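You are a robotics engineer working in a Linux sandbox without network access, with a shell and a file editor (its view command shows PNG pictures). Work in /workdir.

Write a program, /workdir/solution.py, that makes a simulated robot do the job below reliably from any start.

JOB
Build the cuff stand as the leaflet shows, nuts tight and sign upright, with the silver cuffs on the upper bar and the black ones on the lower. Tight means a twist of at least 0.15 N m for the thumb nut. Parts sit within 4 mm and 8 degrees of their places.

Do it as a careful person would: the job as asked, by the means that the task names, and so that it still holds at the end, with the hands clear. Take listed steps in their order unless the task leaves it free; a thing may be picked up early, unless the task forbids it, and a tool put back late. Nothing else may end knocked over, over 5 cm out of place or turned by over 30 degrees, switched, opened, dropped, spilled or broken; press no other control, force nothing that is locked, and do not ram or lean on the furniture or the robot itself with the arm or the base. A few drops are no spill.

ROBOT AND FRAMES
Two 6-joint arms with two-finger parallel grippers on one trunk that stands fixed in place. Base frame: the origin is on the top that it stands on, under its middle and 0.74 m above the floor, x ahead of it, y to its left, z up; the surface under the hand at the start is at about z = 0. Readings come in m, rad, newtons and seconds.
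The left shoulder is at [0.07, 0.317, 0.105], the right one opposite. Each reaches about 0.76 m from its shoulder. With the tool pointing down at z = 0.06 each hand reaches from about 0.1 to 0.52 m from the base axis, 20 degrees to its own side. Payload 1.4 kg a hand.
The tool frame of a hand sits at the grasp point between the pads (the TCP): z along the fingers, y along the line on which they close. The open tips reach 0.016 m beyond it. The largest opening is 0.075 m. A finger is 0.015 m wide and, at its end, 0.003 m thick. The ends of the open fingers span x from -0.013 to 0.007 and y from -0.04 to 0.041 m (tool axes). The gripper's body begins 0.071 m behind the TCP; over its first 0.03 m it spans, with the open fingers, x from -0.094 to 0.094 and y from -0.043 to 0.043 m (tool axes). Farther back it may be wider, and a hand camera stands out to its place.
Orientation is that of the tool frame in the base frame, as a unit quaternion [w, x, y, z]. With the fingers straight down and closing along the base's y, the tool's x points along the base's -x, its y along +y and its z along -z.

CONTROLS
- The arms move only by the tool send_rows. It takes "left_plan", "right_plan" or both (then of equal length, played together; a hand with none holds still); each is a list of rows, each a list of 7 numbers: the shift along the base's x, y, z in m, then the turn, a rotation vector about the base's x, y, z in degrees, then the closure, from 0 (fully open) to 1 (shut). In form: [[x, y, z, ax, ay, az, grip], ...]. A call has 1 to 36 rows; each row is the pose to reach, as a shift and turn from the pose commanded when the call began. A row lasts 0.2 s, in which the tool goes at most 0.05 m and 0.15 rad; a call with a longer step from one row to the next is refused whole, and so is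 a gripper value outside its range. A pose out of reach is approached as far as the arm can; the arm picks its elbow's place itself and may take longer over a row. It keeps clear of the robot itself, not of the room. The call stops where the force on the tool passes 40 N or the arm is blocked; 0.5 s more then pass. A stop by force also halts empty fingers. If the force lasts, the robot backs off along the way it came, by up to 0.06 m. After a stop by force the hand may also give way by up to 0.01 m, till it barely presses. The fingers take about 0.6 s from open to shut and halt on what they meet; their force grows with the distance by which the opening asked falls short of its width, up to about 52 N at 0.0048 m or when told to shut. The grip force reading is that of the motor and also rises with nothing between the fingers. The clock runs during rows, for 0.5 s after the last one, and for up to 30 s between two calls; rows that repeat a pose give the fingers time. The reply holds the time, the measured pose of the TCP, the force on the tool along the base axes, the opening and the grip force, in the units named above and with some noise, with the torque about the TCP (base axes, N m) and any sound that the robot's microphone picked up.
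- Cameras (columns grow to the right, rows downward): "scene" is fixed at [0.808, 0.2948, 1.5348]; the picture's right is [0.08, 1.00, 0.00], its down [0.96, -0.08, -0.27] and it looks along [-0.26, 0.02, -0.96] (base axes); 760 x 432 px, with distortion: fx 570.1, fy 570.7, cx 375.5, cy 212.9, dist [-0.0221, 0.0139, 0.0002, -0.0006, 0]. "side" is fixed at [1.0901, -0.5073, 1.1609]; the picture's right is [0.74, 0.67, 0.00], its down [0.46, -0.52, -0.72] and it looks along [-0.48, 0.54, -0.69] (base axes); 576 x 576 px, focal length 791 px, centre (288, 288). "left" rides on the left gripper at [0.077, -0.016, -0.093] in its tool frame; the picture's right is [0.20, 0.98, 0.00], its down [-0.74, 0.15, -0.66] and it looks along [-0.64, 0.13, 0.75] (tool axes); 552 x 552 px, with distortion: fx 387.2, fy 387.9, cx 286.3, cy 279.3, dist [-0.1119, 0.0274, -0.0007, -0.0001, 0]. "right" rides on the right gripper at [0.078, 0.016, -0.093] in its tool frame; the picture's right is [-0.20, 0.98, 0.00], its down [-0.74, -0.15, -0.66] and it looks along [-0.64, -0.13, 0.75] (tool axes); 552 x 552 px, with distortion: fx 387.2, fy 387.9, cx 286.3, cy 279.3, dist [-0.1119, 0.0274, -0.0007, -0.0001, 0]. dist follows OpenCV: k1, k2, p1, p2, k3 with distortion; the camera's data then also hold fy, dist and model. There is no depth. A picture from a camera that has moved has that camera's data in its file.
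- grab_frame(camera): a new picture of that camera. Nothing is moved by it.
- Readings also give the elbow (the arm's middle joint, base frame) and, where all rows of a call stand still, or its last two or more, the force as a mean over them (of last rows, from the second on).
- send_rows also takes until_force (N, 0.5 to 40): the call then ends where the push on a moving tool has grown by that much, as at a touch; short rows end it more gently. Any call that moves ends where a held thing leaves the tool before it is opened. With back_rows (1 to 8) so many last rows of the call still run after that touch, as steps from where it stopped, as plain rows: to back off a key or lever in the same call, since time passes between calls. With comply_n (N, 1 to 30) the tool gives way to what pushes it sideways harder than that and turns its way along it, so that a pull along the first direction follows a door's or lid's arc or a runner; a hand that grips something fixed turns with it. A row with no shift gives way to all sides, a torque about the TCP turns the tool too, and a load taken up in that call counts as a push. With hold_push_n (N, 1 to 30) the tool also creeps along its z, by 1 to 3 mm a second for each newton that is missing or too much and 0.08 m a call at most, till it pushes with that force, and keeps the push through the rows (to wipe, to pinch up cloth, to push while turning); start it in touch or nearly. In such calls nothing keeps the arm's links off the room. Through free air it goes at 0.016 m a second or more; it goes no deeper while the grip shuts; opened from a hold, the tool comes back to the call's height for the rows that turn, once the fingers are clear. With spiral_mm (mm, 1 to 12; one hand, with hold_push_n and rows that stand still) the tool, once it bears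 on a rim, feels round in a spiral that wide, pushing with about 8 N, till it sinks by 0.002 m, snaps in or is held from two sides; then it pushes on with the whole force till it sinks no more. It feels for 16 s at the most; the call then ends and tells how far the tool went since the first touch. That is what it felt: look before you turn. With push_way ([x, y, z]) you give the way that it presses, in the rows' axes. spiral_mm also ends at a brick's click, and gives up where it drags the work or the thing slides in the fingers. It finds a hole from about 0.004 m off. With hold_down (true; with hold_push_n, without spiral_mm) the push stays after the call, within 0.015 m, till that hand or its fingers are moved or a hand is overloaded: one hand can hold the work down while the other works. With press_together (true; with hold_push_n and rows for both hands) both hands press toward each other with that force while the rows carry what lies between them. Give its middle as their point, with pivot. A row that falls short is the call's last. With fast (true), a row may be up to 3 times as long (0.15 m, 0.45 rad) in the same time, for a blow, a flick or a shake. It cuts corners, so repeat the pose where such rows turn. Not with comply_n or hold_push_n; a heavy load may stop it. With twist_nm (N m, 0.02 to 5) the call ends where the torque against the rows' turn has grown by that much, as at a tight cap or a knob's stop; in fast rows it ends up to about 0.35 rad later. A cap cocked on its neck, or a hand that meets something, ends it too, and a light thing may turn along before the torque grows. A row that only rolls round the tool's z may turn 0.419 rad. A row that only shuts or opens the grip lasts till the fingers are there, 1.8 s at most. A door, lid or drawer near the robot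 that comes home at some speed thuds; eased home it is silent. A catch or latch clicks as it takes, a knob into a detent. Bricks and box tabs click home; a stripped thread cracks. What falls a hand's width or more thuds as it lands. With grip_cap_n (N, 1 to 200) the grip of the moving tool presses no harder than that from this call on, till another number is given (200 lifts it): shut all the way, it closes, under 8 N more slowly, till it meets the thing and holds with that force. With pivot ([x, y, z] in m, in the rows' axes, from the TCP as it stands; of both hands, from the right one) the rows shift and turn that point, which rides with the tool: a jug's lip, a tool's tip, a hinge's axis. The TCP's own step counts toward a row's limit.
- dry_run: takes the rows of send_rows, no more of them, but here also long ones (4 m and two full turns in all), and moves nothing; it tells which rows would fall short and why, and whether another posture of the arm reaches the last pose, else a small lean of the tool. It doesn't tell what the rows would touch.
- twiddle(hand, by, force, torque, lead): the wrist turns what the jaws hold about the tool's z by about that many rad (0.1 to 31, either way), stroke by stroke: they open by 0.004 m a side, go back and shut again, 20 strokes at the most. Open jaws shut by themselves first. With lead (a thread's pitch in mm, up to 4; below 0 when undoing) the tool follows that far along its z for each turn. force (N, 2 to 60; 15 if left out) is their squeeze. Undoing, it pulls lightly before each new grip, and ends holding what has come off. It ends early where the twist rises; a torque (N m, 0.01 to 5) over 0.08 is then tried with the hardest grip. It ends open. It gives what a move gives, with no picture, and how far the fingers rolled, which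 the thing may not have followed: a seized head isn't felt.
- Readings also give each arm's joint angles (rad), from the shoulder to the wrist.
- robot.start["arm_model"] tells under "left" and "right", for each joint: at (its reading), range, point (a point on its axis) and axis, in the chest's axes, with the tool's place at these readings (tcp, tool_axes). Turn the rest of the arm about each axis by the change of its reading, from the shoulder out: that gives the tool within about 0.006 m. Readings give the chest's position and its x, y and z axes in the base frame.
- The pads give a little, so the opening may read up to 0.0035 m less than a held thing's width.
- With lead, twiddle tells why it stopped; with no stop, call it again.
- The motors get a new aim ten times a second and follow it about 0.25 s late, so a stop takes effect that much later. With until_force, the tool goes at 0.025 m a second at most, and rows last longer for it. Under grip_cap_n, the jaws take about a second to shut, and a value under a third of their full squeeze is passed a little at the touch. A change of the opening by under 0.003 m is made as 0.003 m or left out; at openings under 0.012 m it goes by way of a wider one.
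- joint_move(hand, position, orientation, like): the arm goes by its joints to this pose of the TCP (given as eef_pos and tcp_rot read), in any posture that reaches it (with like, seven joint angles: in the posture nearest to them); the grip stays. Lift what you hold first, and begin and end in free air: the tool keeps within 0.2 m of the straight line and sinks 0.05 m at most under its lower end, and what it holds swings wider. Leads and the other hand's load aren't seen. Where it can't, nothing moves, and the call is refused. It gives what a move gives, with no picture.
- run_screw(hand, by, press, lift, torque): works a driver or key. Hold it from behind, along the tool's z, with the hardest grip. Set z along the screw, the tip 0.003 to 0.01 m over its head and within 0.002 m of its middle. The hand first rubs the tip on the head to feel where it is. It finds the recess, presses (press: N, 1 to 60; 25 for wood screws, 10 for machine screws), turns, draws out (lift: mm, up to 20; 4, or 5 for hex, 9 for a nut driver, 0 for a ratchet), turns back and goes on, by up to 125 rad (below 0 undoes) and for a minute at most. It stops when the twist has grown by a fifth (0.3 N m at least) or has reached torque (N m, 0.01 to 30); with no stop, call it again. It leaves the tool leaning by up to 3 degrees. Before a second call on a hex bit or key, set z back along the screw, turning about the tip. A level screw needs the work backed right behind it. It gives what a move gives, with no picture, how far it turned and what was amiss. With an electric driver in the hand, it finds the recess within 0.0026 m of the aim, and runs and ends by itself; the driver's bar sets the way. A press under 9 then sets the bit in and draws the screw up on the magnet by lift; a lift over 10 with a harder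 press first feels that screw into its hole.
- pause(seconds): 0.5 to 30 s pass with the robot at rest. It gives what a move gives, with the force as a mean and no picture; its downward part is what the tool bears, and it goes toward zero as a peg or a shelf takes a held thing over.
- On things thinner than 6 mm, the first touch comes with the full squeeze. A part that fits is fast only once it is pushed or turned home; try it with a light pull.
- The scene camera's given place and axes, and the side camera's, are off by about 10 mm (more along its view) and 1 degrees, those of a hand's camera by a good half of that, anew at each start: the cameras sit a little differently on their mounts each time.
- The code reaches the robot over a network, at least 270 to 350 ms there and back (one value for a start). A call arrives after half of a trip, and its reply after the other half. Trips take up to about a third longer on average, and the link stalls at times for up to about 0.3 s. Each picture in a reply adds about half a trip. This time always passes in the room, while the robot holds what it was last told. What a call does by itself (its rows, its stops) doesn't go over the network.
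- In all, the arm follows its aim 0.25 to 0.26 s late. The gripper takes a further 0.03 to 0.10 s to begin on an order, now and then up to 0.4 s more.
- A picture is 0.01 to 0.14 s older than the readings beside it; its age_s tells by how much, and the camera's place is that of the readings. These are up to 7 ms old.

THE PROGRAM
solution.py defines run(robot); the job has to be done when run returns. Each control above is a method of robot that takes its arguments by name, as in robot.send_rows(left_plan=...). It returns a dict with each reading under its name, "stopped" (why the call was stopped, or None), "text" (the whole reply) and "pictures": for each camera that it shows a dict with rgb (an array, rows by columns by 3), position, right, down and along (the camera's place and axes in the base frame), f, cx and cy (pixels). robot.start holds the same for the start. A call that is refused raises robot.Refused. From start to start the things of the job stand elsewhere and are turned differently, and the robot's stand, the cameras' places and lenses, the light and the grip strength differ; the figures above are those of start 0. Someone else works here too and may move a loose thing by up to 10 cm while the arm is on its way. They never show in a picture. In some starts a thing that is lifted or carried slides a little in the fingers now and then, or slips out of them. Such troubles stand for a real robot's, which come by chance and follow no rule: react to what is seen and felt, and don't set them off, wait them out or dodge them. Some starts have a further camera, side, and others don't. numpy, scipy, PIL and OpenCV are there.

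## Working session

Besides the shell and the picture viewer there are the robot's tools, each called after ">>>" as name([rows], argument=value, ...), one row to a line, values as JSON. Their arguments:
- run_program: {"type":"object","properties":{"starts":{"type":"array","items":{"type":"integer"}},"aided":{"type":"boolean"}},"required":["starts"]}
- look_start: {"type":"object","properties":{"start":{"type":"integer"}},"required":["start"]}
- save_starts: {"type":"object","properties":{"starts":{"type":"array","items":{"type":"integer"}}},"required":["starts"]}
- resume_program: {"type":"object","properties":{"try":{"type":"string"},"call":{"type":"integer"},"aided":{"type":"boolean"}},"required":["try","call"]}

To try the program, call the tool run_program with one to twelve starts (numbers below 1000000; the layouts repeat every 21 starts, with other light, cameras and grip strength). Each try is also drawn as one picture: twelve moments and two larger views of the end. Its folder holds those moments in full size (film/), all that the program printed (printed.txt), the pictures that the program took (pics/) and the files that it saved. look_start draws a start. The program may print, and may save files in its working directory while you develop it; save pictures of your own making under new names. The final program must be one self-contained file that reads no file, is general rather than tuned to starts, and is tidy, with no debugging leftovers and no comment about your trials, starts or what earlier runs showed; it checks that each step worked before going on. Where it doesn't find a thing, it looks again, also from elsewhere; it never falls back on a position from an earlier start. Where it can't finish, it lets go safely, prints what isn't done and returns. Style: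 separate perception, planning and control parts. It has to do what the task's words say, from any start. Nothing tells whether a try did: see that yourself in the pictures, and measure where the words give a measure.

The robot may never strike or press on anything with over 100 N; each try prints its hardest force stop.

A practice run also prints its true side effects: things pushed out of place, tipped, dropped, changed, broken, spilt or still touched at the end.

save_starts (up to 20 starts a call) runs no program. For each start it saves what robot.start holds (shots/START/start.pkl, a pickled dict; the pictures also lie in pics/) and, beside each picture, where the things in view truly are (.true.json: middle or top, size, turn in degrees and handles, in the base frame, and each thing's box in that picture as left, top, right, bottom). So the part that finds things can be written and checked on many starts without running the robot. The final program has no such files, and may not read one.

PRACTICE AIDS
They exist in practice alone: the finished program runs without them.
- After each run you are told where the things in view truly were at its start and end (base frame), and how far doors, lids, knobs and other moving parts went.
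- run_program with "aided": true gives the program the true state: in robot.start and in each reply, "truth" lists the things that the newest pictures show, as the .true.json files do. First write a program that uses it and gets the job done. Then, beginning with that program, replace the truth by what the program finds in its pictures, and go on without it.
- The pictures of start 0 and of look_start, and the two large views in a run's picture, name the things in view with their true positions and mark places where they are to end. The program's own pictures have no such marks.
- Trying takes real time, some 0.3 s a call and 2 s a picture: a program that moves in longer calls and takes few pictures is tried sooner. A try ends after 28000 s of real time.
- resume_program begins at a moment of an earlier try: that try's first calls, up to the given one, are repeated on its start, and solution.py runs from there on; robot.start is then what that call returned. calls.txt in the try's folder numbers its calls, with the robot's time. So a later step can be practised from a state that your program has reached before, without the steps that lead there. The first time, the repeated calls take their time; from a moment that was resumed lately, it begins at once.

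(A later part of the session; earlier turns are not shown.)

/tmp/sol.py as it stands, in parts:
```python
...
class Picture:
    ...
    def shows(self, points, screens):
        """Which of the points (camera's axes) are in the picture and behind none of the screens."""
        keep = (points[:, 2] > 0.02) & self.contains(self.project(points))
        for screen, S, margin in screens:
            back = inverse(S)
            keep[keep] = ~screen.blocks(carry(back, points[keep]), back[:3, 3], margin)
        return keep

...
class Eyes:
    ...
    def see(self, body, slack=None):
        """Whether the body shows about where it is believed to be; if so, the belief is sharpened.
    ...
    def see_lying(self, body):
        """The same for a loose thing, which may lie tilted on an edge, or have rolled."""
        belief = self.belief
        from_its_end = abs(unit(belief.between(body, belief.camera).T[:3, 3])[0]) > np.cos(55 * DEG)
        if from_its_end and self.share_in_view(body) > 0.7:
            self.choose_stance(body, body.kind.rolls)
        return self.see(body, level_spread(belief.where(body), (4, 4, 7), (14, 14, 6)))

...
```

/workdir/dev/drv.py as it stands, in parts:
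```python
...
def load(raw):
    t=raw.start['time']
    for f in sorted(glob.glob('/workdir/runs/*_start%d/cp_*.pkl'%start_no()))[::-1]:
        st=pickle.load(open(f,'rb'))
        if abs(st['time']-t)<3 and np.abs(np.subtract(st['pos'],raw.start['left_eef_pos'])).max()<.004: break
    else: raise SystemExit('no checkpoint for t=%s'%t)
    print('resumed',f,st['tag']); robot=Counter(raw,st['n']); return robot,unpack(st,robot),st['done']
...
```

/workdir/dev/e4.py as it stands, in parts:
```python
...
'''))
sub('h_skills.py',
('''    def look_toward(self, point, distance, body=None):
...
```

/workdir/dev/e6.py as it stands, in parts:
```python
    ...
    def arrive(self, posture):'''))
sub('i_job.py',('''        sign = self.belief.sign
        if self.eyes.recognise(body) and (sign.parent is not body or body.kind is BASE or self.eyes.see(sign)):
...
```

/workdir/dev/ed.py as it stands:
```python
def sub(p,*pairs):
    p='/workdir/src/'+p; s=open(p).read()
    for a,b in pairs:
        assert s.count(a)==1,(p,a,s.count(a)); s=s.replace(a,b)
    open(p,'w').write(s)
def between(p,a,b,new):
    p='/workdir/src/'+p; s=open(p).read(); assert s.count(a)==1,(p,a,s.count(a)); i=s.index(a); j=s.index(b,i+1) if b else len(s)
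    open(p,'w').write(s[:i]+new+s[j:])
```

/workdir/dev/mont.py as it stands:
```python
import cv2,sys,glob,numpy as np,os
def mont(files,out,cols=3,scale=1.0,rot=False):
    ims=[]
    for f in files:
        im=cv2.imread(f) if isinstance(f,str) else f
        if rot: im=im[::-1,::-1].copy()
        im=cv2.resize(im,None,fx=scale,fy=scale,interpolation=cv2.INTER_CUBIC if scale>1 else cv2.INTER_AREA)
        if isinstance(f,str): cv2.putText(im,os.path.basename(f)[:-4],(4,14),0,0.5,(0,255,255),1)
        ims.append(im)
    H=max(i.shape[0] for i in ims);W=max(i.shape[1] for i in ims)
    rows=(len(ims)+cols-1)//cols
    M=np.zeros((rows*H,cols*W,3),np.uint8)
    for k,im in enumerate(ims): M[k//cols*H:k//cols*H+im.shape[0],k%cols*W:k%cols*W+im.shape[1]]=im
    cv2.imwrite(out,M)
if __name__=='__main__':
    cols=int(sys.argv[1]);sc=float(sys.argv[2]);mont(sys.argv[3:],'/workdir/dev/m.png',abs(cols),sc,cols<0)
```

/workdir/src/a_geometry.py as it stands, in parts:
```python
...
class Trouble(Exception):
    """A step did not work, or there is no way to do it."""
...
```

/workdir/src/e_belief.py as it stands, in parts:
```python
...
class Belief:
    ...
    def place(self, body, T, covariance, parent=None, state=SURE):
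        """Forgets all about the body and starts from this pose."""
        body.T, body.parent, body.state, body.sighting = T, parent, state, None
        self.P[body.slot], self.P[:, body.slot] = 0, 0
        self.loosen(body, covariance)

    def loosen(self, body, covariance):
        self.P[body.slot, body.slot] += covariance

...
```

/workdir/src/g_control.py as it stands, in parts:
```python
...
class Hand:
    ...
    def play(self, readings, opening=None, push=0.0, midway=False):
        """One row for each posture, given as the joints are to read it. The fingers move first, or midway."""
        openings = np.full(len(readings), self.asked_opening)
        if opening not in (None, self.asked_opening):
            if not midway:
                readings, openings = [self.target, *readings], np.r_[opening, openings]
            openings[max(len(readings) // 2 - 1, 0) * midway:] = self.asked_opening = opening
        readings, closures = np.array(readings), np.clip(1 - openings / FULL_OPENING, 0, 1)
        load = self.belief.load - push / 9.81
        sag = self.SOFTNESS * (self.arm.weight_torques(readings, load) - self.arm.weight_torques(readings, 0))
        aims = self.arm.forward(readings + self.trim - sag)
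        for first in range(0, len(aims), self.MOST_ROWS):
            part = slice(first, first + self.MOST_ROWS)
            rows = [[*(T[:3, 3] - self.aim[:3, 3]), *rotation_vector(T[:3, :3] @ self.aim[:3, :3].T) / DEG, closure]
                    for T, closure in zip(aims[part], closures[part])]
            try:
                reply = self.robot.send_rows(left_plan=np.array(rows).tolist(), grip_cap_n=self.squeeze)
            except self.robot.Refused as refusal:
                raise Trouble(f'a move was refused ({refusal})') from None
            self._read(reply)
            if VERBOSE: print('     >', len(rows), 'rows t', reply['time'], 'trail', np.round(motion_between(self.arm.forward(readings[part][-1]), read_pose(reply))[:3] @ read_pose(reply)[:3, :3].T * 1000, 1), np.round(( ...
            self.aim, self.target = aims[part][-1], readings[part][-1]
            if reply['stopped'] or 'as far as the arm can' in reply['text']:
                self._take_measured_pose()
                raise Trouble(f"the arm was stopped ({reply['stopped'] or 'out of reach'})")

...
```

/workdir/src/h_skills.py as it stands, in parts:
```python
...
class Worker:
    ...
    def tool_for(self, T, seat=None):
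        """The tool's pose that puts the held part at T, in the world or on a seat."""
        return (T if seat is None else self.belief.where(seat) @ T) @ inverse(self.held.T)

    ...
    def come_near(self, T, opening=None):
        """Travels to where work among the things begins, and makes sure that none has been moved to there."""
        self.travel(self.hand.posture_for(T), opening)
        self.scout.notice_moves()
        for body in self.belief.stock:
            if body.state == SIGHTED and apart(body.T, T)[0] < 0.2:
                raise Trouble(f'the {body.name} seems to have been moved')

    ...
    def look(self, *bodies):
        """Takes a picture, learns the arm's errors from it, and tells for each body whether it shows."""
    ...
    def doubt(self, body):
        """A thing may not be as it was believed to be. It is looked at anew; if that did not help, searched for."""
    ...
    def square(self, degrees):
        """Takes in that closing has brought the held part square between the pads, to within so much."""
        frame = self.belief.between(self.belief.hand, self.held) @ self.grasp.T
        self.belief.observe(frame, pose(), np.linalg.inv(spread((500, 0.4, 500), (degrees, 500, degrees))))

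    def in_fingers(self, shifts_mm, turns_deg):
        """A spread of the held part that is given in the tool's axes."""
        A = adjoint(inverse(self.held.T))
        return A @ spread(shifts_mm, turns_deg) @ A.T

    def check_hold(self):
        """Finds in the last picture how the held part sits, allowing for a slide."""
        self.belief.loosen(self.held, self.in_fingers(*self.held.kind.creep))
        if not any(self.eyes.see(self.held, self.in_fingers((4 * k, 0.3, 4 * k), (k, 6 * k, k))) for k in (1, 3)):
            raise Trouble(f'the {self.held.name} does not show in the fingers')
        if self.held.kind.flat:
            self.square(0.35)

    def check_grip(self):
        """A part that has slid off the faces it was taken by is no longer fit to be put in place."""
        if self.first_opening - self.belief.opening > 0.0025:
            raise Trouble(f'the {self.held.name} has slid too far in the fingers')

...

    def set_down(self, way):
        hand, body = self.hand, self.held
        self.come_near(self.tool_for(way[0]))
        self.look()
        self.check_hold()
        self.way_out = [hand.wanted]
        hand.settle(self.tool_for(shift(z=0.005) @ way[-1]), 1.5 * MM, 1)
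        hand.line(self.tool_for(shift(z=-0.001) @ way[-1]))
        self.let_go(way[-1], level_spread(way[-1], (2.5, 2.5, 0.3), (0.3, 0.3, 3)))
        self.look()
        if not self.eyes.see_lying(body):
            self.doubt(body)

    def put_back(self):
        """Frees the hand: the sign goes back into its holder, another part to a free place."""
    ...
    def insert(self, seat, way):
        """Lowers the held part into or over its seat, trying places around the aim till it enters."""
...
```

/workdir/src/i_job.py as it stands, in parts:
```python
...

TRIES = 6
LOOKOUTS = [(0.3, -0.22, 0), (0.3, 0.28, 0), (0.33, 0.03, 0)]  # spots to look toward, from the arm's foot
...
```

View /workdir/dev/m.png

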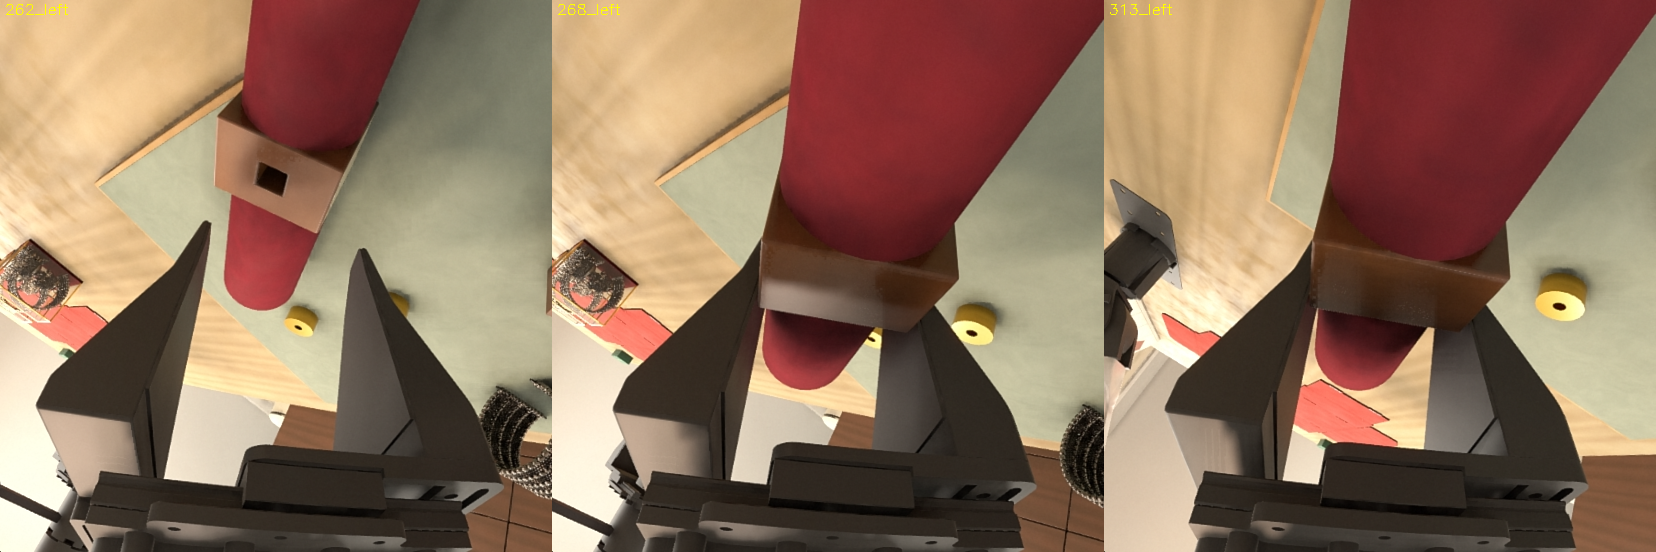

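```bash
cd /workdir/runs/051_start217; wc -l calls.txt; head -8 calls.txt; tail -62 calls.txt | tr '\n' ';'; echo; for n in 489 491 494 500 505; do python3 -c "
import json;j=json.load(open('pics/${n}_left.json'));print($n,{k:v for k,v in j.items() if k in('position','along','age_s','time')})"; done; sed -n 1,215p /workdir/src/f_planning.py
```

```text
489 calls.txt
1 13.0 s send_rows
2 15.0 s send_rows
3 15.5 s grab_frame
4 19.6 s send_rows
5 19.9 s grab_frame
6 24.1 s send_rows
7 24.4 s grab_frame
8 29.3 s send_rows
428 1047.9 s send_rows;429 1049.5 s send_rows;430 1051.3 s send_rows;431 1053.2 s send_rows;432 1053.5 s grab_frame;433 1059.5 s send_rows;434 1060.6 s send_rows;435 1067.1 s send_rows;436 1067.3 s grab_frame;437 1068.1 s grab_frame;438 1070.1 s send_rows;439 1076.4 s send_rows;440 1076.7 s grab_frame;441 1077.2 s grab_frame;442 1084.2 s send_rows;443 1084.5 s grab_frame;444 1084.9 s grab_frame;445 1091.2 s send_rows;446 1091.5 s grab_frame;447 1092.1 s grab_frame;448 1098.5 s send_rows;449 1098.8 s grab_frame;450 1109.0 s send_rows;451 1109.3 s grab_frame;452 1118.0 s send_rows;453 1118.4 s grab_frame;454 1119.0 s grab_frame;455 1124.7 s send_rows;456 1125.9 s send_rows;457 1127.5 s send_rows;458 1129.2 s send_rows;459 1131.0 s send_rows;460 1131.3 s grab_frame;461 1133.6 s send_rows;462 1134.8 s send_rows;463 1140.1 s send_rows;464 1140.4 s grab_frame;465 1141.1 s grab_frame;466 1143.6 s send_rows;467 1153.1 s send_rows;468 1156.4 s send_rows;469 1156.7 s grab_frame;470 1157.4 s grab_frame;471 1160.0 s send_rows;472 1169.6 s send_rows;473 1174.2 s send_rows;474 1174.5 s grab_frame;475 1175.3 s grab_frame;476 1177.6 s send_rows;477 1178.6 s send_rows;478 1182.9 s send_rows;479 1183.2 s grab_frame;480 1183.9 s grab_frame;481 1186.2 s send_rows;482 1187.2 s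 send_rows;483 1190.0 s send_rows;484 1190.3 s grab_frame;485 1191.0 s grab_frame;486 1193.4 s send_rows;487 1200.5 s send_rows;488 1201.5 s send_rows;489 1205.5 s send_rows;
489 {'position': [0.3846, 0.5168, 0.2351], 'along': [-0.5046, 0.1546, -0.8493], 'age_s': 0.109}
491 {'position': [0.3714, 0.5333, 0.2303], 'along': [-0.5666, 0.2147, -0.7956], 'age_s': 0.108}
494 {'position': [0.3869, 0.5305, 0.1404], 'along': [-0.2055, 0.8911, -0.4045], 'age_s': 0.127}
500 {'position': [0.3861, 0.5507, 0.1287], 'along': [-0.2126, 0.8943, -0.3936], 'age_s': 0.12}
505 {'position': [0.1485, 0.541, 0.1339], 'along': [0.2218, 0.8868, -0.4055], 'age_s': 0.102}
from e3_finding import *  # dev


# ----------------------------------------------------------------------------------------------
# Planning: what is in the way, how to hold a part, where to look from, and how to get there
# ----------------------------------------------------------------------------------------------

Grasp = namedtuple('Grasp', 'T width opening cost')
Plan = namedtuple('Plan', 'cost grasp way')
NO_PLAN = Plan(np.inf, None, None)
JOINT_REACH = np.array([0.45, 0.45, 0.35, 0.25, 0.2, 0.13])
BACK_OFF, LIFT, LET_GO, STROKE_STEP = 0.045, 0.035, 0.009, 6 * DEG
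HOLE_OPENING, HOLE_GRIP = 0.069, (TALL_Y - SHORT_Y - HOLE) * MM
OVER_THINGS = 0.085


class Room:
    """The things that the arm has to keep clear of. A lenient room is for checking a move that is under way."""

    def __init__(self, belief, placed, lenient=False):
        self.belief, self.arm, self.stand, self.placed = belief, belief.arm, belief.stand, placed
        self.least = (0.0, -1.5 * MM, 1 * MM) if lenient else (2 * DEG, 0.7 * MM, 4 * MM)
        self.solids = [(solid, inverse(T), carry(T, solid.corners).min(0), carry(T, solid.corners).max(0))
                       for shape, T in placed for solid in shape.solids]

    def plus(self, placed):
        return Room(self.belief, self.placed + placed)

    def gaps(self, centres, radii, horizon=0.04):
        """For each set of balls, its least distance from anything, the table included."""
        low, high = (centres - radii[:, None]).min(1) - horizon, (centres + radii[:, None]).max(1) + horizon
        gaps = np.minimum(low[:, 2] + horizon, horizon)
        for solid, back, least, most in self.solids:
            near = ((low < most) & (high > least)).all(1)
            if near.any():
                gaps[near] = np.minimum(gaps[near], (solid.distance(carry(back, centres[near])) - radii).min(1))
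        return gaps

    def side_gaps(self, kind, poses):
        """For a part lying at each pose, its least distance from the things around it."""
        raised = Room(self.belief, [(shape, shift(z=1) @ T) for shape, T in self.placed if shape is not BOARD.shape])
        return raised.gaps(carry(shift(z=1) @ poses, kind.balls[:, :3]), kind.balls[:, 3])

    def clearances(self, postures, openings, held=None):
        """How far the fingers, and how far all the rest, are from touching anything; and how high the hand is."""
        tools = self.stand @ self.arm.forward(postures)
        links, thick = self.arm.link_balls(postures)
        links = carry(self.stand, links)
        riders = PALM_BALLS if held is None else np.vstack([PALM_BALLS, held])
        centres, fingers = carry(tools, riders[:, :3]), carry(tools, opened_fingers(openings))
        outer = slice(len(PALM_BALLS) - 3, None)
        own = np.linalg.norm(centres[:, outer, None] - links[:, None, :14], axis=-1) - riders[outer, 3:] - thick[:14]
        rest = np.min([self.gaps(centres, riders[:, 3]), self.gaps(links[:, 3:], thick[3:]), own.min((1, 2)) + 0.01,
                       self.arm.own_gap(postures - self.belief.errors[0]) - 3 * MM], axis=0)
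        height = np.minimum((centres[..., 2] - riders[:, 3]).min(1), fingers[..., 2].min(1))
        return self.gaps(fingers, FINGER_BALLS[:, 3]), rest, height

    def postures(self, tools):
        return self.arm.backward(inverse(self.stand) @ tools)

    def joint_room(self, postures):
        return self.arm.room(postures - self.belief.errors[0])

    def joint_strain(self, moves):
        """For each row of tool poses, a cost of coming near the joints' ends."""
        room = self.joint_room(self.postures(moves)).min(-1)
        return np.where(room > self.least[0], 2 * np.exp(-np.abs(room) / (5 * DEG)), np.inf)

    def space_strain(self, moves, openings):
        """For each row of tool poses, a cost of coming near things."""
        count, length = moves.shape[:2]
        gaps = self.clearances(self.postures(moves).reshape(-1, 6), np.repeat(openings, length))
        fingers, rest, _ = (gap.reshape(count, length).min(1) for gap in gaps)
        strain = 2 * np.exp(-np.maximum(fingers, 0) / (2 * MM)) + 4 * np.exp(-np.maximum(rest, 0) / (6 * MM))
        return np.where((fingers > self.least[1]) & (rest > self.least[2]), strain, np.inf)

    def drop_risk(self, poses):
        """How readily a part that slips at each pose would go over the table's front edge, just beyond the board's."""
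        beyond = poses[..., 0, 3] - carry(self.belief.board.T, BOARD.shape.corners)[:, 0].max()
        return np.exp(np.minimum(beyond / (0.04 + 0.3 * np.abs(poses[..., 2, 3])), 1)) + poses[..., 2, 3]

    def hides(self, point, eyes):
        """For each eye, whether something stands between it and the point."""
        line = point + (eyes - point)[:, None] * np.linspace(0.25, 0.9, 14)[:, None]
        return self.gaps(line, np.zeros(14)) < 0.006


def cheapest(floors, extra, enough=12, batch=60):
    """Costs floors + extra(indices), worked out only for the likeliest candidates; else infinite."""
    costs = np.full(len(floors), np.inf)
    order = np.argsort(floors)[:min(np.isfinite(floors).sum(), 4000)]
    for first in range(0, len(order), batch):
        chosen = order[first:first + batch]
        if (costs <= floors[chosen[0]] + (first > 500) * 10).sum() >= enough:
            break
        costs[chosen] = floors[chosen] + extra(chosen)
    return costs


def best_of(plans):
    """The cheapest of some pairs of a plan and the part that it is for."""
    return min(plans, key=lambda pair: pair[0].cost, default=(NO_PLAN, None))


def taking(tools):
    """The poses on the way to each grasp and up from it."""
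    return np.stack([tools @ shift(z=-BACK_OFF), tools @ shift(z=-BACK_OFF / 2), tools @ shift(z=-0.01), tools,
                     shift(z=LIFT) @ tools], axis=-3)


def leaving(way, grasps):
    """The poses that bring a part along its way with each grasp, and the hand back from its end."""
    tools = np.array(way) @ grasps[..., None, :, :]
    return np.concatenate([tools, tools[..., -1:, :, :] @ shifts(z=[-12, -35])], axis=-3)


def view_strain(kind, grasps):
    """For each grasp, a cost of the part's lower end being at the picture's edge, or the part close to the lens."""
    eyes = grasps @ CAMERA_MOUNT
    rays = unit(kind.shape.corners[:, 2].min() * Z - eyes[:, :3, 3])
    aside = np.arccos((rays * eyes[:, :3, 2]).sum(1))
    return (np.maximum(aside - 26 * DEG, 0) / (8 * DEG)) ** 2 + 5 * np.exp(-kind.shape.distance(eyes[:, :3, 3]) / 0.025)


def laying_strain(kind, grasps, openings, lyings):
    """For each grasp, the cost of the best of the lyings in which the hand comes from above and clears the table."""
    balls = np.concatenate([opened_fingers(openings), np.tile(PALM_BALLS[:, :3], (len(grasps), 1, 1))], axis=1)
    balls, radii = carry(grasps, balls), np.r_[FINGER_BALLS[:, 3], PALM_BALLS[:, 3] + 5 * MM]
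    costs = np.full(len(grasps), np.inf)
    for lying, penalty in lyings:
        for up in np.unique(np.round([(lying @ twin)[2] for twin in kind.twins], 5), axis=0):
            clear = ((balls @ up[:3] + up[3] - radii).min(1) > 1.5 * MM) & (grasps[:, :3, 2] @ up[:3] < -0.3)
            costs[clear] = np.minimum(costs[clear], penalty)
    return costs


def imagined(base):
    """For each step on a base at that pose: its ways, and the shapes that stand by then."""
    places, built = {'base': base}, [(BASE.shape, base)]
    for step in LEAFLET:
        way = places[step.seat] @ step.way
        yield step, [way @ twin for twin in step.kind.twins], built
        places[step.name], built = way[-1], built + [(step.kind.shape, way[-1])]


class Router:
    """Grows a tree of postures from each end till the two meet. Near the ends it needs less margin and height."""
    RAISED = np.array([0, -0.35, 1.35, 0.9, np.pi / 2, 0])

    def __init__(self, room, start, goal, opening, held, margin, height):
        self.room, self.ends, self.opening, self.held = room, np.array([start, goal]), opening, held
        self.margins, self.slopes = np.array([margin, height]), np.array([7.5 * margin, 0.4])
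        self.end_gaps = np.minimum(self.gaps(self.ends), self.margins) - [1 * MM, 8 * MM]

    def gaps(self, postures):
        fingers, rest, height = self.room.clearances(postures, np.full(len(postures), self.opening), self.held)
        return np.c_[np.minimum(fingers, rest), height]

    def advance(self, a, b):
        """How far one gets going straight from a to b: b itself, a posture on the way, or None."""
        postures = np.linspace(a, b, int(np.abs(b - a) @ JOINT_REACH / 0.012) + 2)
        away = np.linalg.norm((postures[:, None] - self.ends) * JOINT_REACH, axis=2, keepdims=True)
        needed = np.minimum(self.margins, (self.end_gaps + self.slopes * away).min(1))
        for first in range(0, len(postures), 24):
            blocked = np.flatnonzero((self.gaps(postures[first:first + 24]) < needed[first:first + 24]).any(1))
            if len(blocked):
                return postures[first + blocked[0] - 2] if first + blocked[0] > 3 else None
        return b

    def guess(self, random, end, width):
        """A posture to try: the end's pose backed off and lifted, or one between the ends and raised."""
        while True:
            if random.random() < 0.35:
                T = self.room.arm.forward(end) @ shift(z=-0.1 * random.random())
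                posture = self.room.arm.backward(shift(z=0.12 * random.random()) @ T)
            else:
                posture = end + random.choice([0, 0.25, 0.5]) * (self.ends.sum(0) - 2 * end)
                posture = posture + random.random() * (self.RAISED - posture) * [0, 1, 1, 1, 0.6, 0.3]
            posture = posture + random.standard_normal(6) * random.random() * width / JOINT_REACH
            if self.room.joint_room(posture) > 4 * DEG:
                return posture

    def escape(self, random, end):
        """Small steps from a cramped end, each to where there is more room and the arm is more nearly raised."""
        path = [end]
        while len(path) < 25:
            steps = path[-1] + np.vstack([np.zeros(6), 0.012 * unit(random.standard_normal((150, 6))) / JOINT_REACH])
            gaps, to_go = self.gaps(steps)[:, 0], np.linalg.norm(((steps - self.RAISED) * JOINT_REACH)[:, 1:], axis=1)
            best = np.argmax(gaps - 0.4 * to_go + 0.1 * np.minimum(self.room.joint_room(steps) - 5 * DEG, 0))
            if best == 0 or gaps[0] > 0.039:
                break
            path.append(steps[best])

    def search(self, random, tries):
        trees = [[[end]] for end in self.ends]

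        def grow(tree, aim):
            path = min(tree, key=lambda path: np.linalg.norm((path[-1] - aim) * JOINT_REACH))
            reached = self.advance(path[-1], aim)
            if reached is not None:
                tree.append([*path, reached])
            return reached

        if grow(trees[0], trees[1][0][0]) is trees[1][0][0]:
            return self.ends[1:]
        for k in range(tries):
            reached = grow(trees[k % 2], self.guess(random, self.ends[k % 2], 0.02 + 0.1 * k / tries))
            if reached is not None and grow(trees[1 - k % 2], reached) is reached:
                return self.shortened(trees[0][-1] + trees[1][-1][-2::-1])
        return None

    def shortened(self, path):
        kept = [0]
        while kept[-1] < len(path) - 1:
```

```bash
cd /workdir/runs/051_start217; ls film; cat pics/494_left.json | head -c 1500; echo; python3 /workdir/dev/mont.py 3 1 pics/491_left.png pics/494_left.png pics/500_left.png pics/493_scene.png pics/504_scene.png
```

```text
00_0s.png
01_105s.png
02_161s.png
03_269s.png
04_417s.png
05_525s.png
06_730s.png
07_788s.png
08_1040s.png
09_1140s.png
10_1175s.png
11_1206s.png
{"position": [0.3869, 0.5305, 0.1404], "right": [-0.9683, -0.2451, -0.0481], "down": [-0.142, 0.3819, 0.9132], "along": [-0.2055, 0.8911, -0.4045], "f": 387.2, "cx": 286.3, "cy": 279.3, "fy": 387.9, "dist": [-0.1119, 0.0274, -0.0007, -0.0001, 0], "model": "radial", "age_s": 0.127}
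```

View /workdir/dev/m.png

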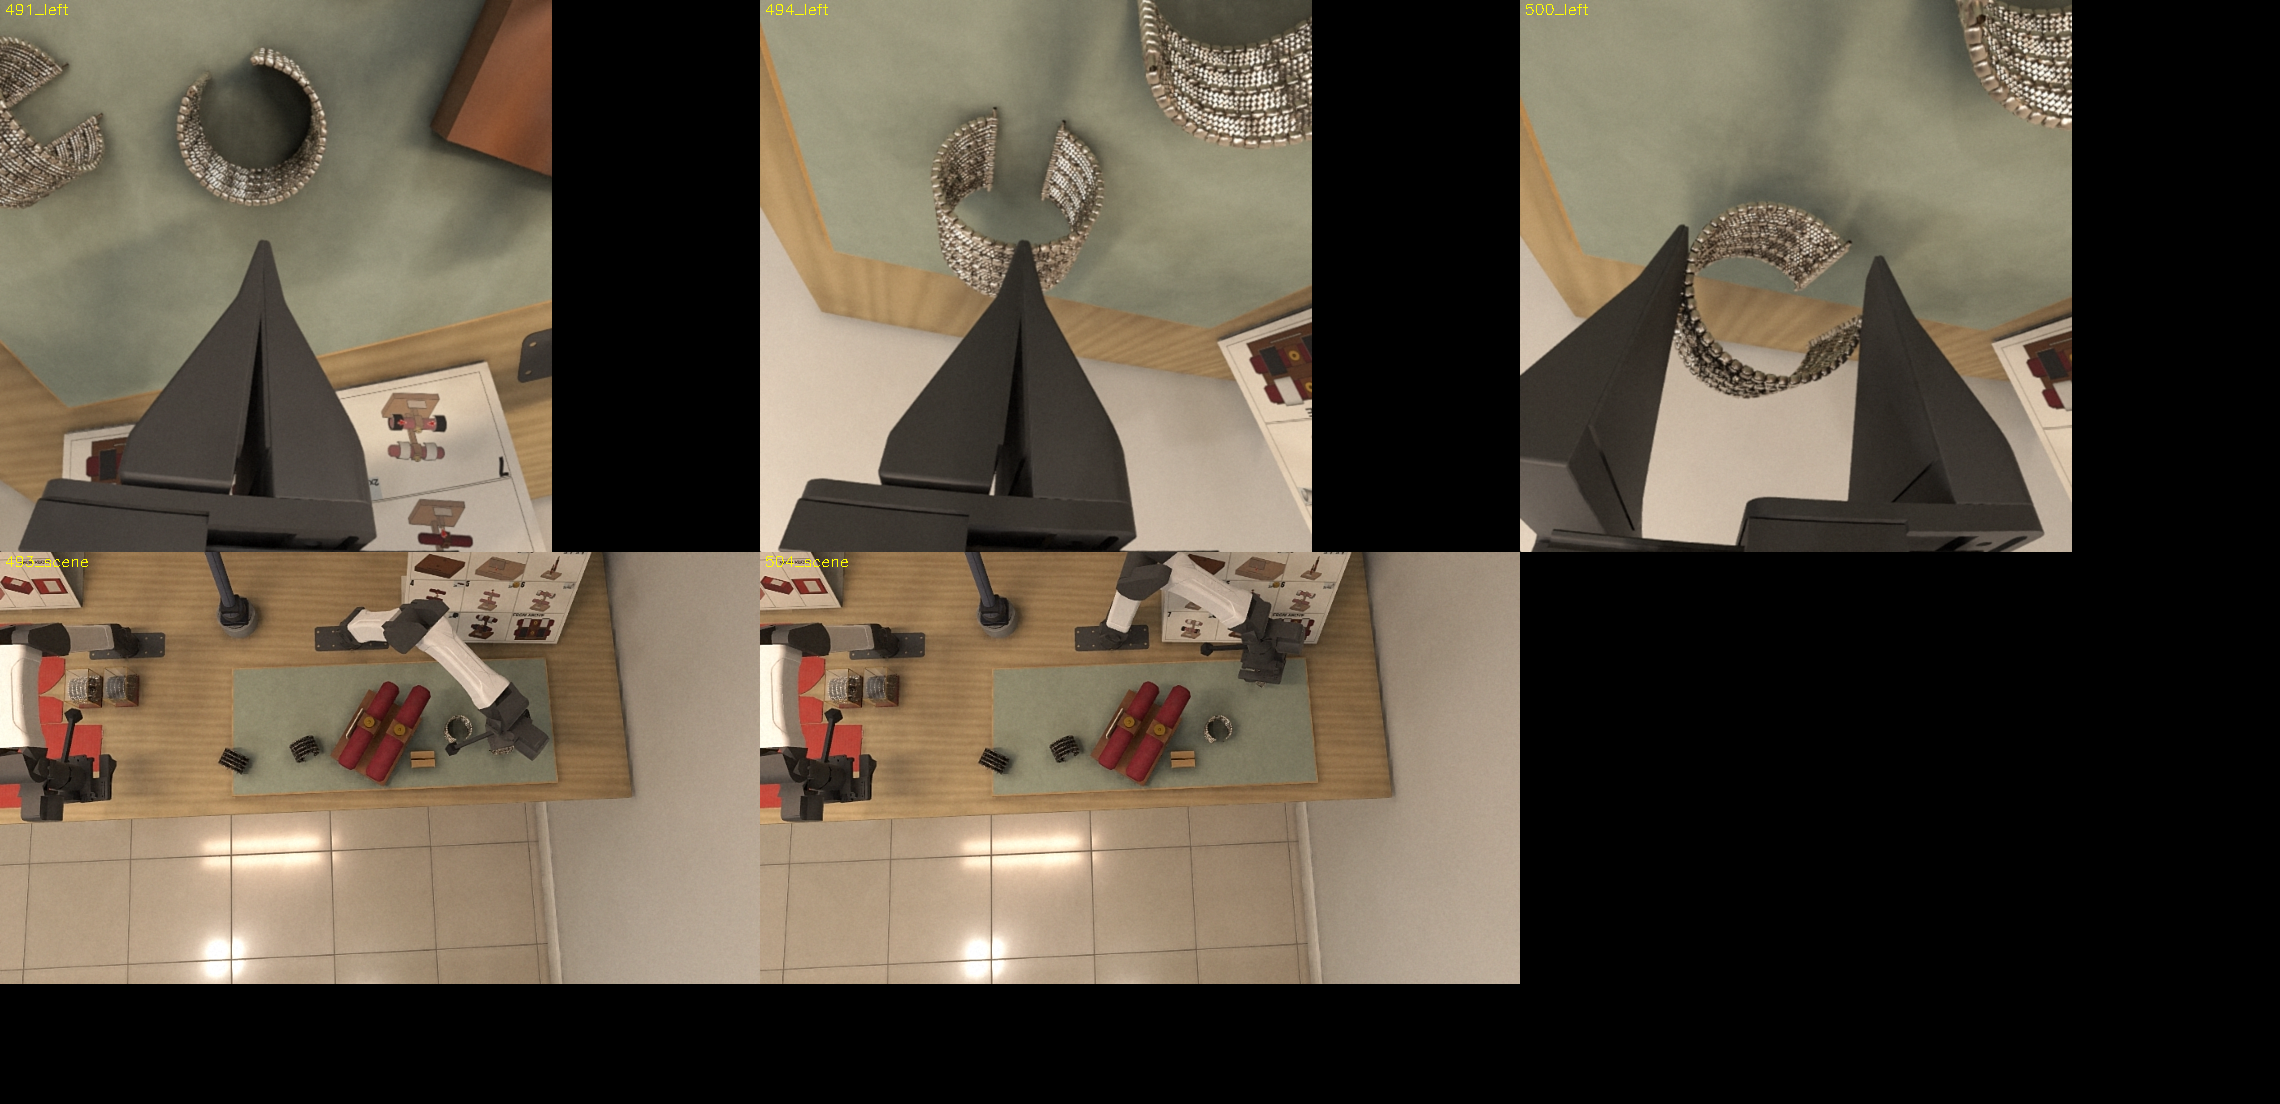

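```bash
cd /workdir/dev; cp -r ../src ../old/src_051; cat > /tmp/e.py <<'EOF'
import sys; sys.path.insert(0,'/workdir/dev')
from ed import sub
sub('g_control.py',("openings = np.full(len(readings), self.asked_opening)","openings = np.full(len(readings), self.asked_opening, float)"))
sub('h_skills.py',
('''    def check_hold(self):
        """Finds in the last picture how the held part sits, allowing for a slide."""
        self.belief.loosen(self.held, self.in_fingers(*self.held.kind.creep))
        if not any(self.eyes.see(self.held, self.in_fingers((4 * k, 0.3, 4 * k), (k, 6 * k, k))) for k in (1, 3)):
            raise Trouble(f'the {self.held.name} does not show in the fingers')
        if self.held.kind.flat:
            self.square(0.35)
''','''    def see_held(self):
        """Finds in the last picture how the held part sits, allowing for a slide; tells whether it shows."""
        self.belief.loosen(self.held, self.in_fingers(*self.held.kind.creep))
        seen = any(self.eyes.see(self.held, self.in_fingers((4 * k, 0.3, 4 * k), (k, 6 * k, k))) for k in (1, 3))
        if seen and self.held.kind.flat:
            self.square(0.35)
        return seen

    def check_hold(self):
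        if not self.see_held():
            raise Trouble(f'the {self.held.name} does not sit in the fingers as it was meant to')
'''),
('''    def set_down(self, way):
        hand, body = self.hand, self.held
        self.come_near(self.tool_for(way[0]))
        self.look()
        self.check_hold()
''','''    def set_down(self, way):
        """Lays the held part down. One that has turned in the fingers may then lie in any stance."""
        hand, body = self.hand, self.held
        self.come_near(self.tool_for(way[0]))
        self.look()
        known = self.see_held() and not self.has_slid()
'''),
('''        if not self.eyes.see_lying(body):
            self.doubt(body)

    def put_back''','''        if not (known and self.eyes.see_lying(body)):
            self.doubt(body)

    def put_back'''),
('''    def check_grip(self):
        """A part that has slid off the faces it was taken by is no longer fit to be put in place."""
        if self.first_opening - self.belief.opening > 0.0025:
''','''    def has_slid(self):
        return self.first_opening - self.belief.opening > 0.0025

    def check_grip(self):
        """A part that has slid off the faces it was taken by is no longer fit to be put in place."""
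        if self.has_slid():
'''))
sub('i_job.py',("TRIES = 6","TRIES = 12"))
EOF
python3 /tmp/e.py; cd ../runs/051_start213/pics; ls | grep png | tr '\n' ' ' | cut -c1-1500; echo; python3 /workdir/dev/mont.py 2 1 000_scene.png $(ls *_scene.png | awk -F_ '$1<263' | tail -1); grep -n "" /workdir/src/e3_finding.py | sed -n 120,259p
```

```text
000_left.png 000_right.png 000_scene.png 000_side.png 004_left.png 007_left.png 010_left.png 012_left.png 015_left.png 017_left.png 020_left.png 023_left.png 024_scene.png 026_left.png 029_left.png 032_left.png 033_scene.png 035_left.png 038_scene.png 039_left.png 044_left.png 054_left.png 058_scene.png 059_left.png 066_left.png 068_scene.png 069_left.png 076_left.png 079_scene.png 080_left.png 087_left.png 090_scene.png 091_left.png 097_left.png 100_scene.png 101_left.png 106_left.png 109_scene.png 110_left.png 113_left.png 116_left.png 121_left.png 123_scene.png 124_left.png 129_left.png 132_scene.png 133_left.png 139_left.png 142_scene.png 143_left.png 148_left.png 152_scene.png 153_left.png 156_left.png 161_left.png 166_left.png 171_left.png 176_left.png 181_left.png 185_left.png 189_scene.png 190_left.png 195_left.png 197_scene.png 198_left.png 203_left.png 205_scene.png 206_left.png 212_left.png 214_scene.png 215_left.png 219_left.png 221_left.png 225_left.png 229_left.png 232_scene.png 233_left.png 239_left.png 241_scene.png 242_left.png 246_left.png 254_left.png 258_left.png 261_scene.png 262_left.png 268_left.png 272_scene.png 273_left.png 276_scene.png 277_left.png 280_scene.png 281_left.png 284_scene.png 285_left.png 288_scene.png 289_left.png 292_scene.png 293_left.png 296_scene.png 297_left.png 300_scene.png 301_left.png 304_scene.png 305_left.png 308_scene.png 309_left.png 312_scene.png 313_left.png 

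120:                kernel = sum(patch[1] * (area / area.sum() - rim / rim.sum()) for patch, area in zip(alike, inner))
121:                scores[k] += cv2.filter2D(plan, -1, kernel / weight, borderType=cv2.BORDER_CONSTANT)
122:        return scores * self.amid_board() if kind is HOLDER else scores
123:
124:    def amid_board(self):
125:        """For each spot, how surely the board lies all round it; the holder has nearly the table's colour."""
126:        ring = self.stencil((-65, 65), (-65, 65), 0, 70) - self.stencil((-40, 40), (-40, 40), 0, 70)
127:        bare, shown = (cv2.filter2D(self.plan(image, BOARD_TOP), -1, ring)
128:                       for image in (self.open * self.shares['board'], self.open))
129:        return np.clip((bare / (shown + 1) - 0.4) / 0.15, 0, 1)
130:
131:    def find(self, kind, ground, shunned):
132:        """The likeliest pose of such a thing on the ground (the board or the base), away from the shunned places."""
133:        yaws = np.arange(0, LOOKS[kind].period, 5 if kind.shape.radius > 0.1 else 10) * DEG
134:        beyond = -0.015 if kind is HOLDER else 0.13 if ground.kind is BOARD else 0.03
135:        aside = np.abs((self.spots - ground.T[:2, 3]) @ ground.T[:2, :2])
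136:        allowed = (aside < ground.kind.shape.corners.max(0)[:2] + beyond).all(2)
137:        for place in shunned:
138:            allowed &= np.linalg.norm(self.spots - place[:2], axis=2) > 0.02
139:        level = BOARD_TOP + BASE_HEIGHT * (ground.kind is BASE)
140:        score, T = self.peak(self.scores(kind, yaws, level) * allowed, yaws)
141:        return Find(score, shift(z=level) @ T @ kind.rest)
142:
143:    def find_again(self, kind, T):
144:        """The best find close to a pose, or None if a thing there would be partly hidden or does not lie as usual."""
145:        pixels, lying = self.pixels(carry(T, kind.shape.points)), T @ inverse(kind.rest)
146:        odd = abs(lying[2, 2]) < 0.7 if kind is NUT else abs(lying[2, 0]) > 0.7
147:        odd |= T[2, 3] - kind.rest[2, 3] > BOARD_TOP + BASE_HEIGHT / 2
148:        if odd or (sample(self.open, pixels) * self.picture.contains(pixels)).mean() < 0.97:
149:            return None
150:        yaws = [heading(lying[:3, 0])]
151:        near = np.linalg.norm(self.spots - lying[:2, 3], axis=2) < 0.03
152:        score, T = self.peak(np.where(near, self.scores(kind, yaws), -1), yaws)
153:        return Find(score, shift(z=BOARD_TOP) @ T @ kind.rest)
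154:
155:
156:class Scout:
157:    """Keeps stock of the loose things, with the scene camera and the hand camera."""
158:    BALL = unit(np.array(list(itertools.product((-1, 0, 1), repeat=3))))
159:
160:    def __init__(self, robot, belief):
161:        self.robot, self.belief = robot, belief
162:        self.mistakes, self.board_score = [], 0.25
163:        belief.place(belief.scene, Picture(robot.start['pictures']['scene']).given_pose, spread((8, 8, 12), 0.8))
164:
165:    def scene_picture(self):
166:        return Picture(self.robot.grab_frame(camera='scene')['pictures']['scene'])
167:
168:    def overview(self, picture, camera, leave_out):
169:        """The picture's map without the robot and the bodies to leave out; None if it shows too little."""
170:        belief = self.belief
171:        view = Overview(picture, belief.where(camera))
172:        links, thick = belief.arm.link_balls(belief.true_postures(belief.posture))
173:        hand = carry(belief.where(belief.hand), np.vstack([PALM_BALLS[:, :3], opened_fingers(belief.opening)]))
174:        centres, radii = np.vstack([carry(belief.stand, links), hand]), np.r_[thick, PALM_BALLS[:, 3], FINGER_BALLS[:, 3]]
175:        view.hide(centres[:, None] + radii[:, None, None] * self.BALL, 0.012 if camera is belief.scene else 0.003)
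176:        if belief.board.state == MISSING or (camera is belief.scene and self.board_score < 0.45):
177:            board = view.find_board()
178:            note_find('board', board)  # dev
179:            if board.score > self.board_score:
180:                self.board_score = board.score
181:                self.sight(belief.board, board.T, camera, 1)
182:        if belief.board.state == MISSING:
183:            return None
184:        view.hide(carry(T, solid.corners) for shape, T in belief.fixtures() for solid in shape.solids)
185:        for body in leave_out:
186:            self.hide(view, body)
187:        return view if view.sort_colours(belief.board.T) else None
188:
189:    def hide(self, view, body):
190:        view.hide([carry(self.belief.where(body), solid.corners) for solid in body.kind.shape.solids], 0.003)
191:
192:    def sight(self, body, T, camera, turn_doubt):
193:        """Takes in that the camera shows the body lying at T, which is as uncertain as the camera's own place."""
194:        belief = self.belief
195:        belief.place(body, T, level_spread(T, (100, 100, 0.3), (0.25, 0.25, turn_doubt)), state=SIGHTED)
196:        frame = belief.between(camera, body)
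197:        ray, information = unit(inverse(frame.T)[:3, 3]), np.zeros((6, 6))
198:        information[:3, :3] = (np.eye(3) - np.outer(ray, ray)) / 0.004 ** 2
199:        belief.observe(frame, frame.T, information)
200:
201:    def missing(self):
202:        return [body for body in self.belief.stock if body.state == MISSING]
203:
204:    def search(self, picture, camera, strictness=1.0):
205:        """Looks in the picture for each thing that is missing; for what has fallen, on the base as well."""
206:        belief = self.belief
207:        for ground in (belief.board, belief.base) if belief.base.state == SURE else (belief.board,):
208:            wanted = [body for body in self.missing() if ground is belief.board or body.fallen and body.kind.weight]
209:            known = [body for body in belief.things() if body.state != MISSING and body not in (belief.board, ground)]
210:            view = self.overview(picture, camera, known) if wanted else None
211:            for body in wanted if view else []:
212:                look = LOOKS[body.kind]
213:                find = view.find(body.kind, ground, [place for kind, place in self.mistakes if kind is body.kind])
214:                note_find(body.name, find)  # dev
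215:                if find.score > strictness * look.clear:
216:                    self.sight(body, find.T, camera, look.doubt)
217:                    self.hide(view, body)
218:
219:    def give_up_on(self, body):
220:        """The body is not where it was thought to be. Only the base, with all on it, is still kept clear of."""
221:        belief = self.belief
222:        self.mistakes.append((body.kind, belief.where(body)[:3, 3]))
223:        belief.attach(body, None)
224:        body.state, body.T = MISSING, body.T if body is belief.base else None
225:        if body is belief.sign:
226:            belief.sign_in_holder()
227:            belief.holder.state = min(belief.holder.state, SIGHTED)
228:
229:    def drop_doubles(self, body):
230:        """Two things cannot be in one place: where the body is in another, the smaller was a mistake."""
231:        for other in self.belief.stock:
232:            if other is not body and other.state == body.state == SURE and other.parent is None:
233:                small, large = sorted((body, other), key=lambda one: one.kind.shape.radius)
234:                if large.kind.shape.distance(carry(inverse(large.T) @ small.T, small.kind.shape.points)).min() < -0.004:
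235:                    print('   DOUBLE', small.name, large.name)  # dev
236:                    self.give_up_on(small)
237:
238:    def notice_moves(self):
239:        """Looks with the scene camera whether loose things have been moved, and if so, where to."""
240:        belief, picture, moved = self.belief, self.scene_picture(), []
241:        riders = [body for body in belief.things() if body.parent not in (None, belief.holder)]
242:        view = self.overview(picture, belief.scene, riders)
243:        for body in belief.stock if view else []:
244:            loose = body.state == SURE and body.parent is None and body is not belief.holder
245:            find = loose and view.find_again(body.kind, body.T)
246:            if find:
247:                before, body.sighting = body.sighting or Find(LOOKS[body.kind].clear, body.T), find
248:                if find.score < 0.6 * before.score or np.linalg.norm((find.T - before.T)[:2, 3]) > 0.013:
249:                    print('   MOVED?', body.name, round(before.score, 2), round(find.score, 2), (find.T - before.T)[:2, 3] * 1000)  # dev
250:                    body.state, self.mistakes = MISSING, []
251:                    moved.append(body)
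252:        if moved:
253:            self.search(picture, belief.scene)
254:        for body in moved:
255:            body.state = SIGHTED
256:
257:
258:def note_find(name, find):  # dev
259:    print('      find', name, '%.2f' % find.score, np.round(find.T[:2, 3], 3), round(heading(find.T[:3, 0]) / DEG))  # dev
```

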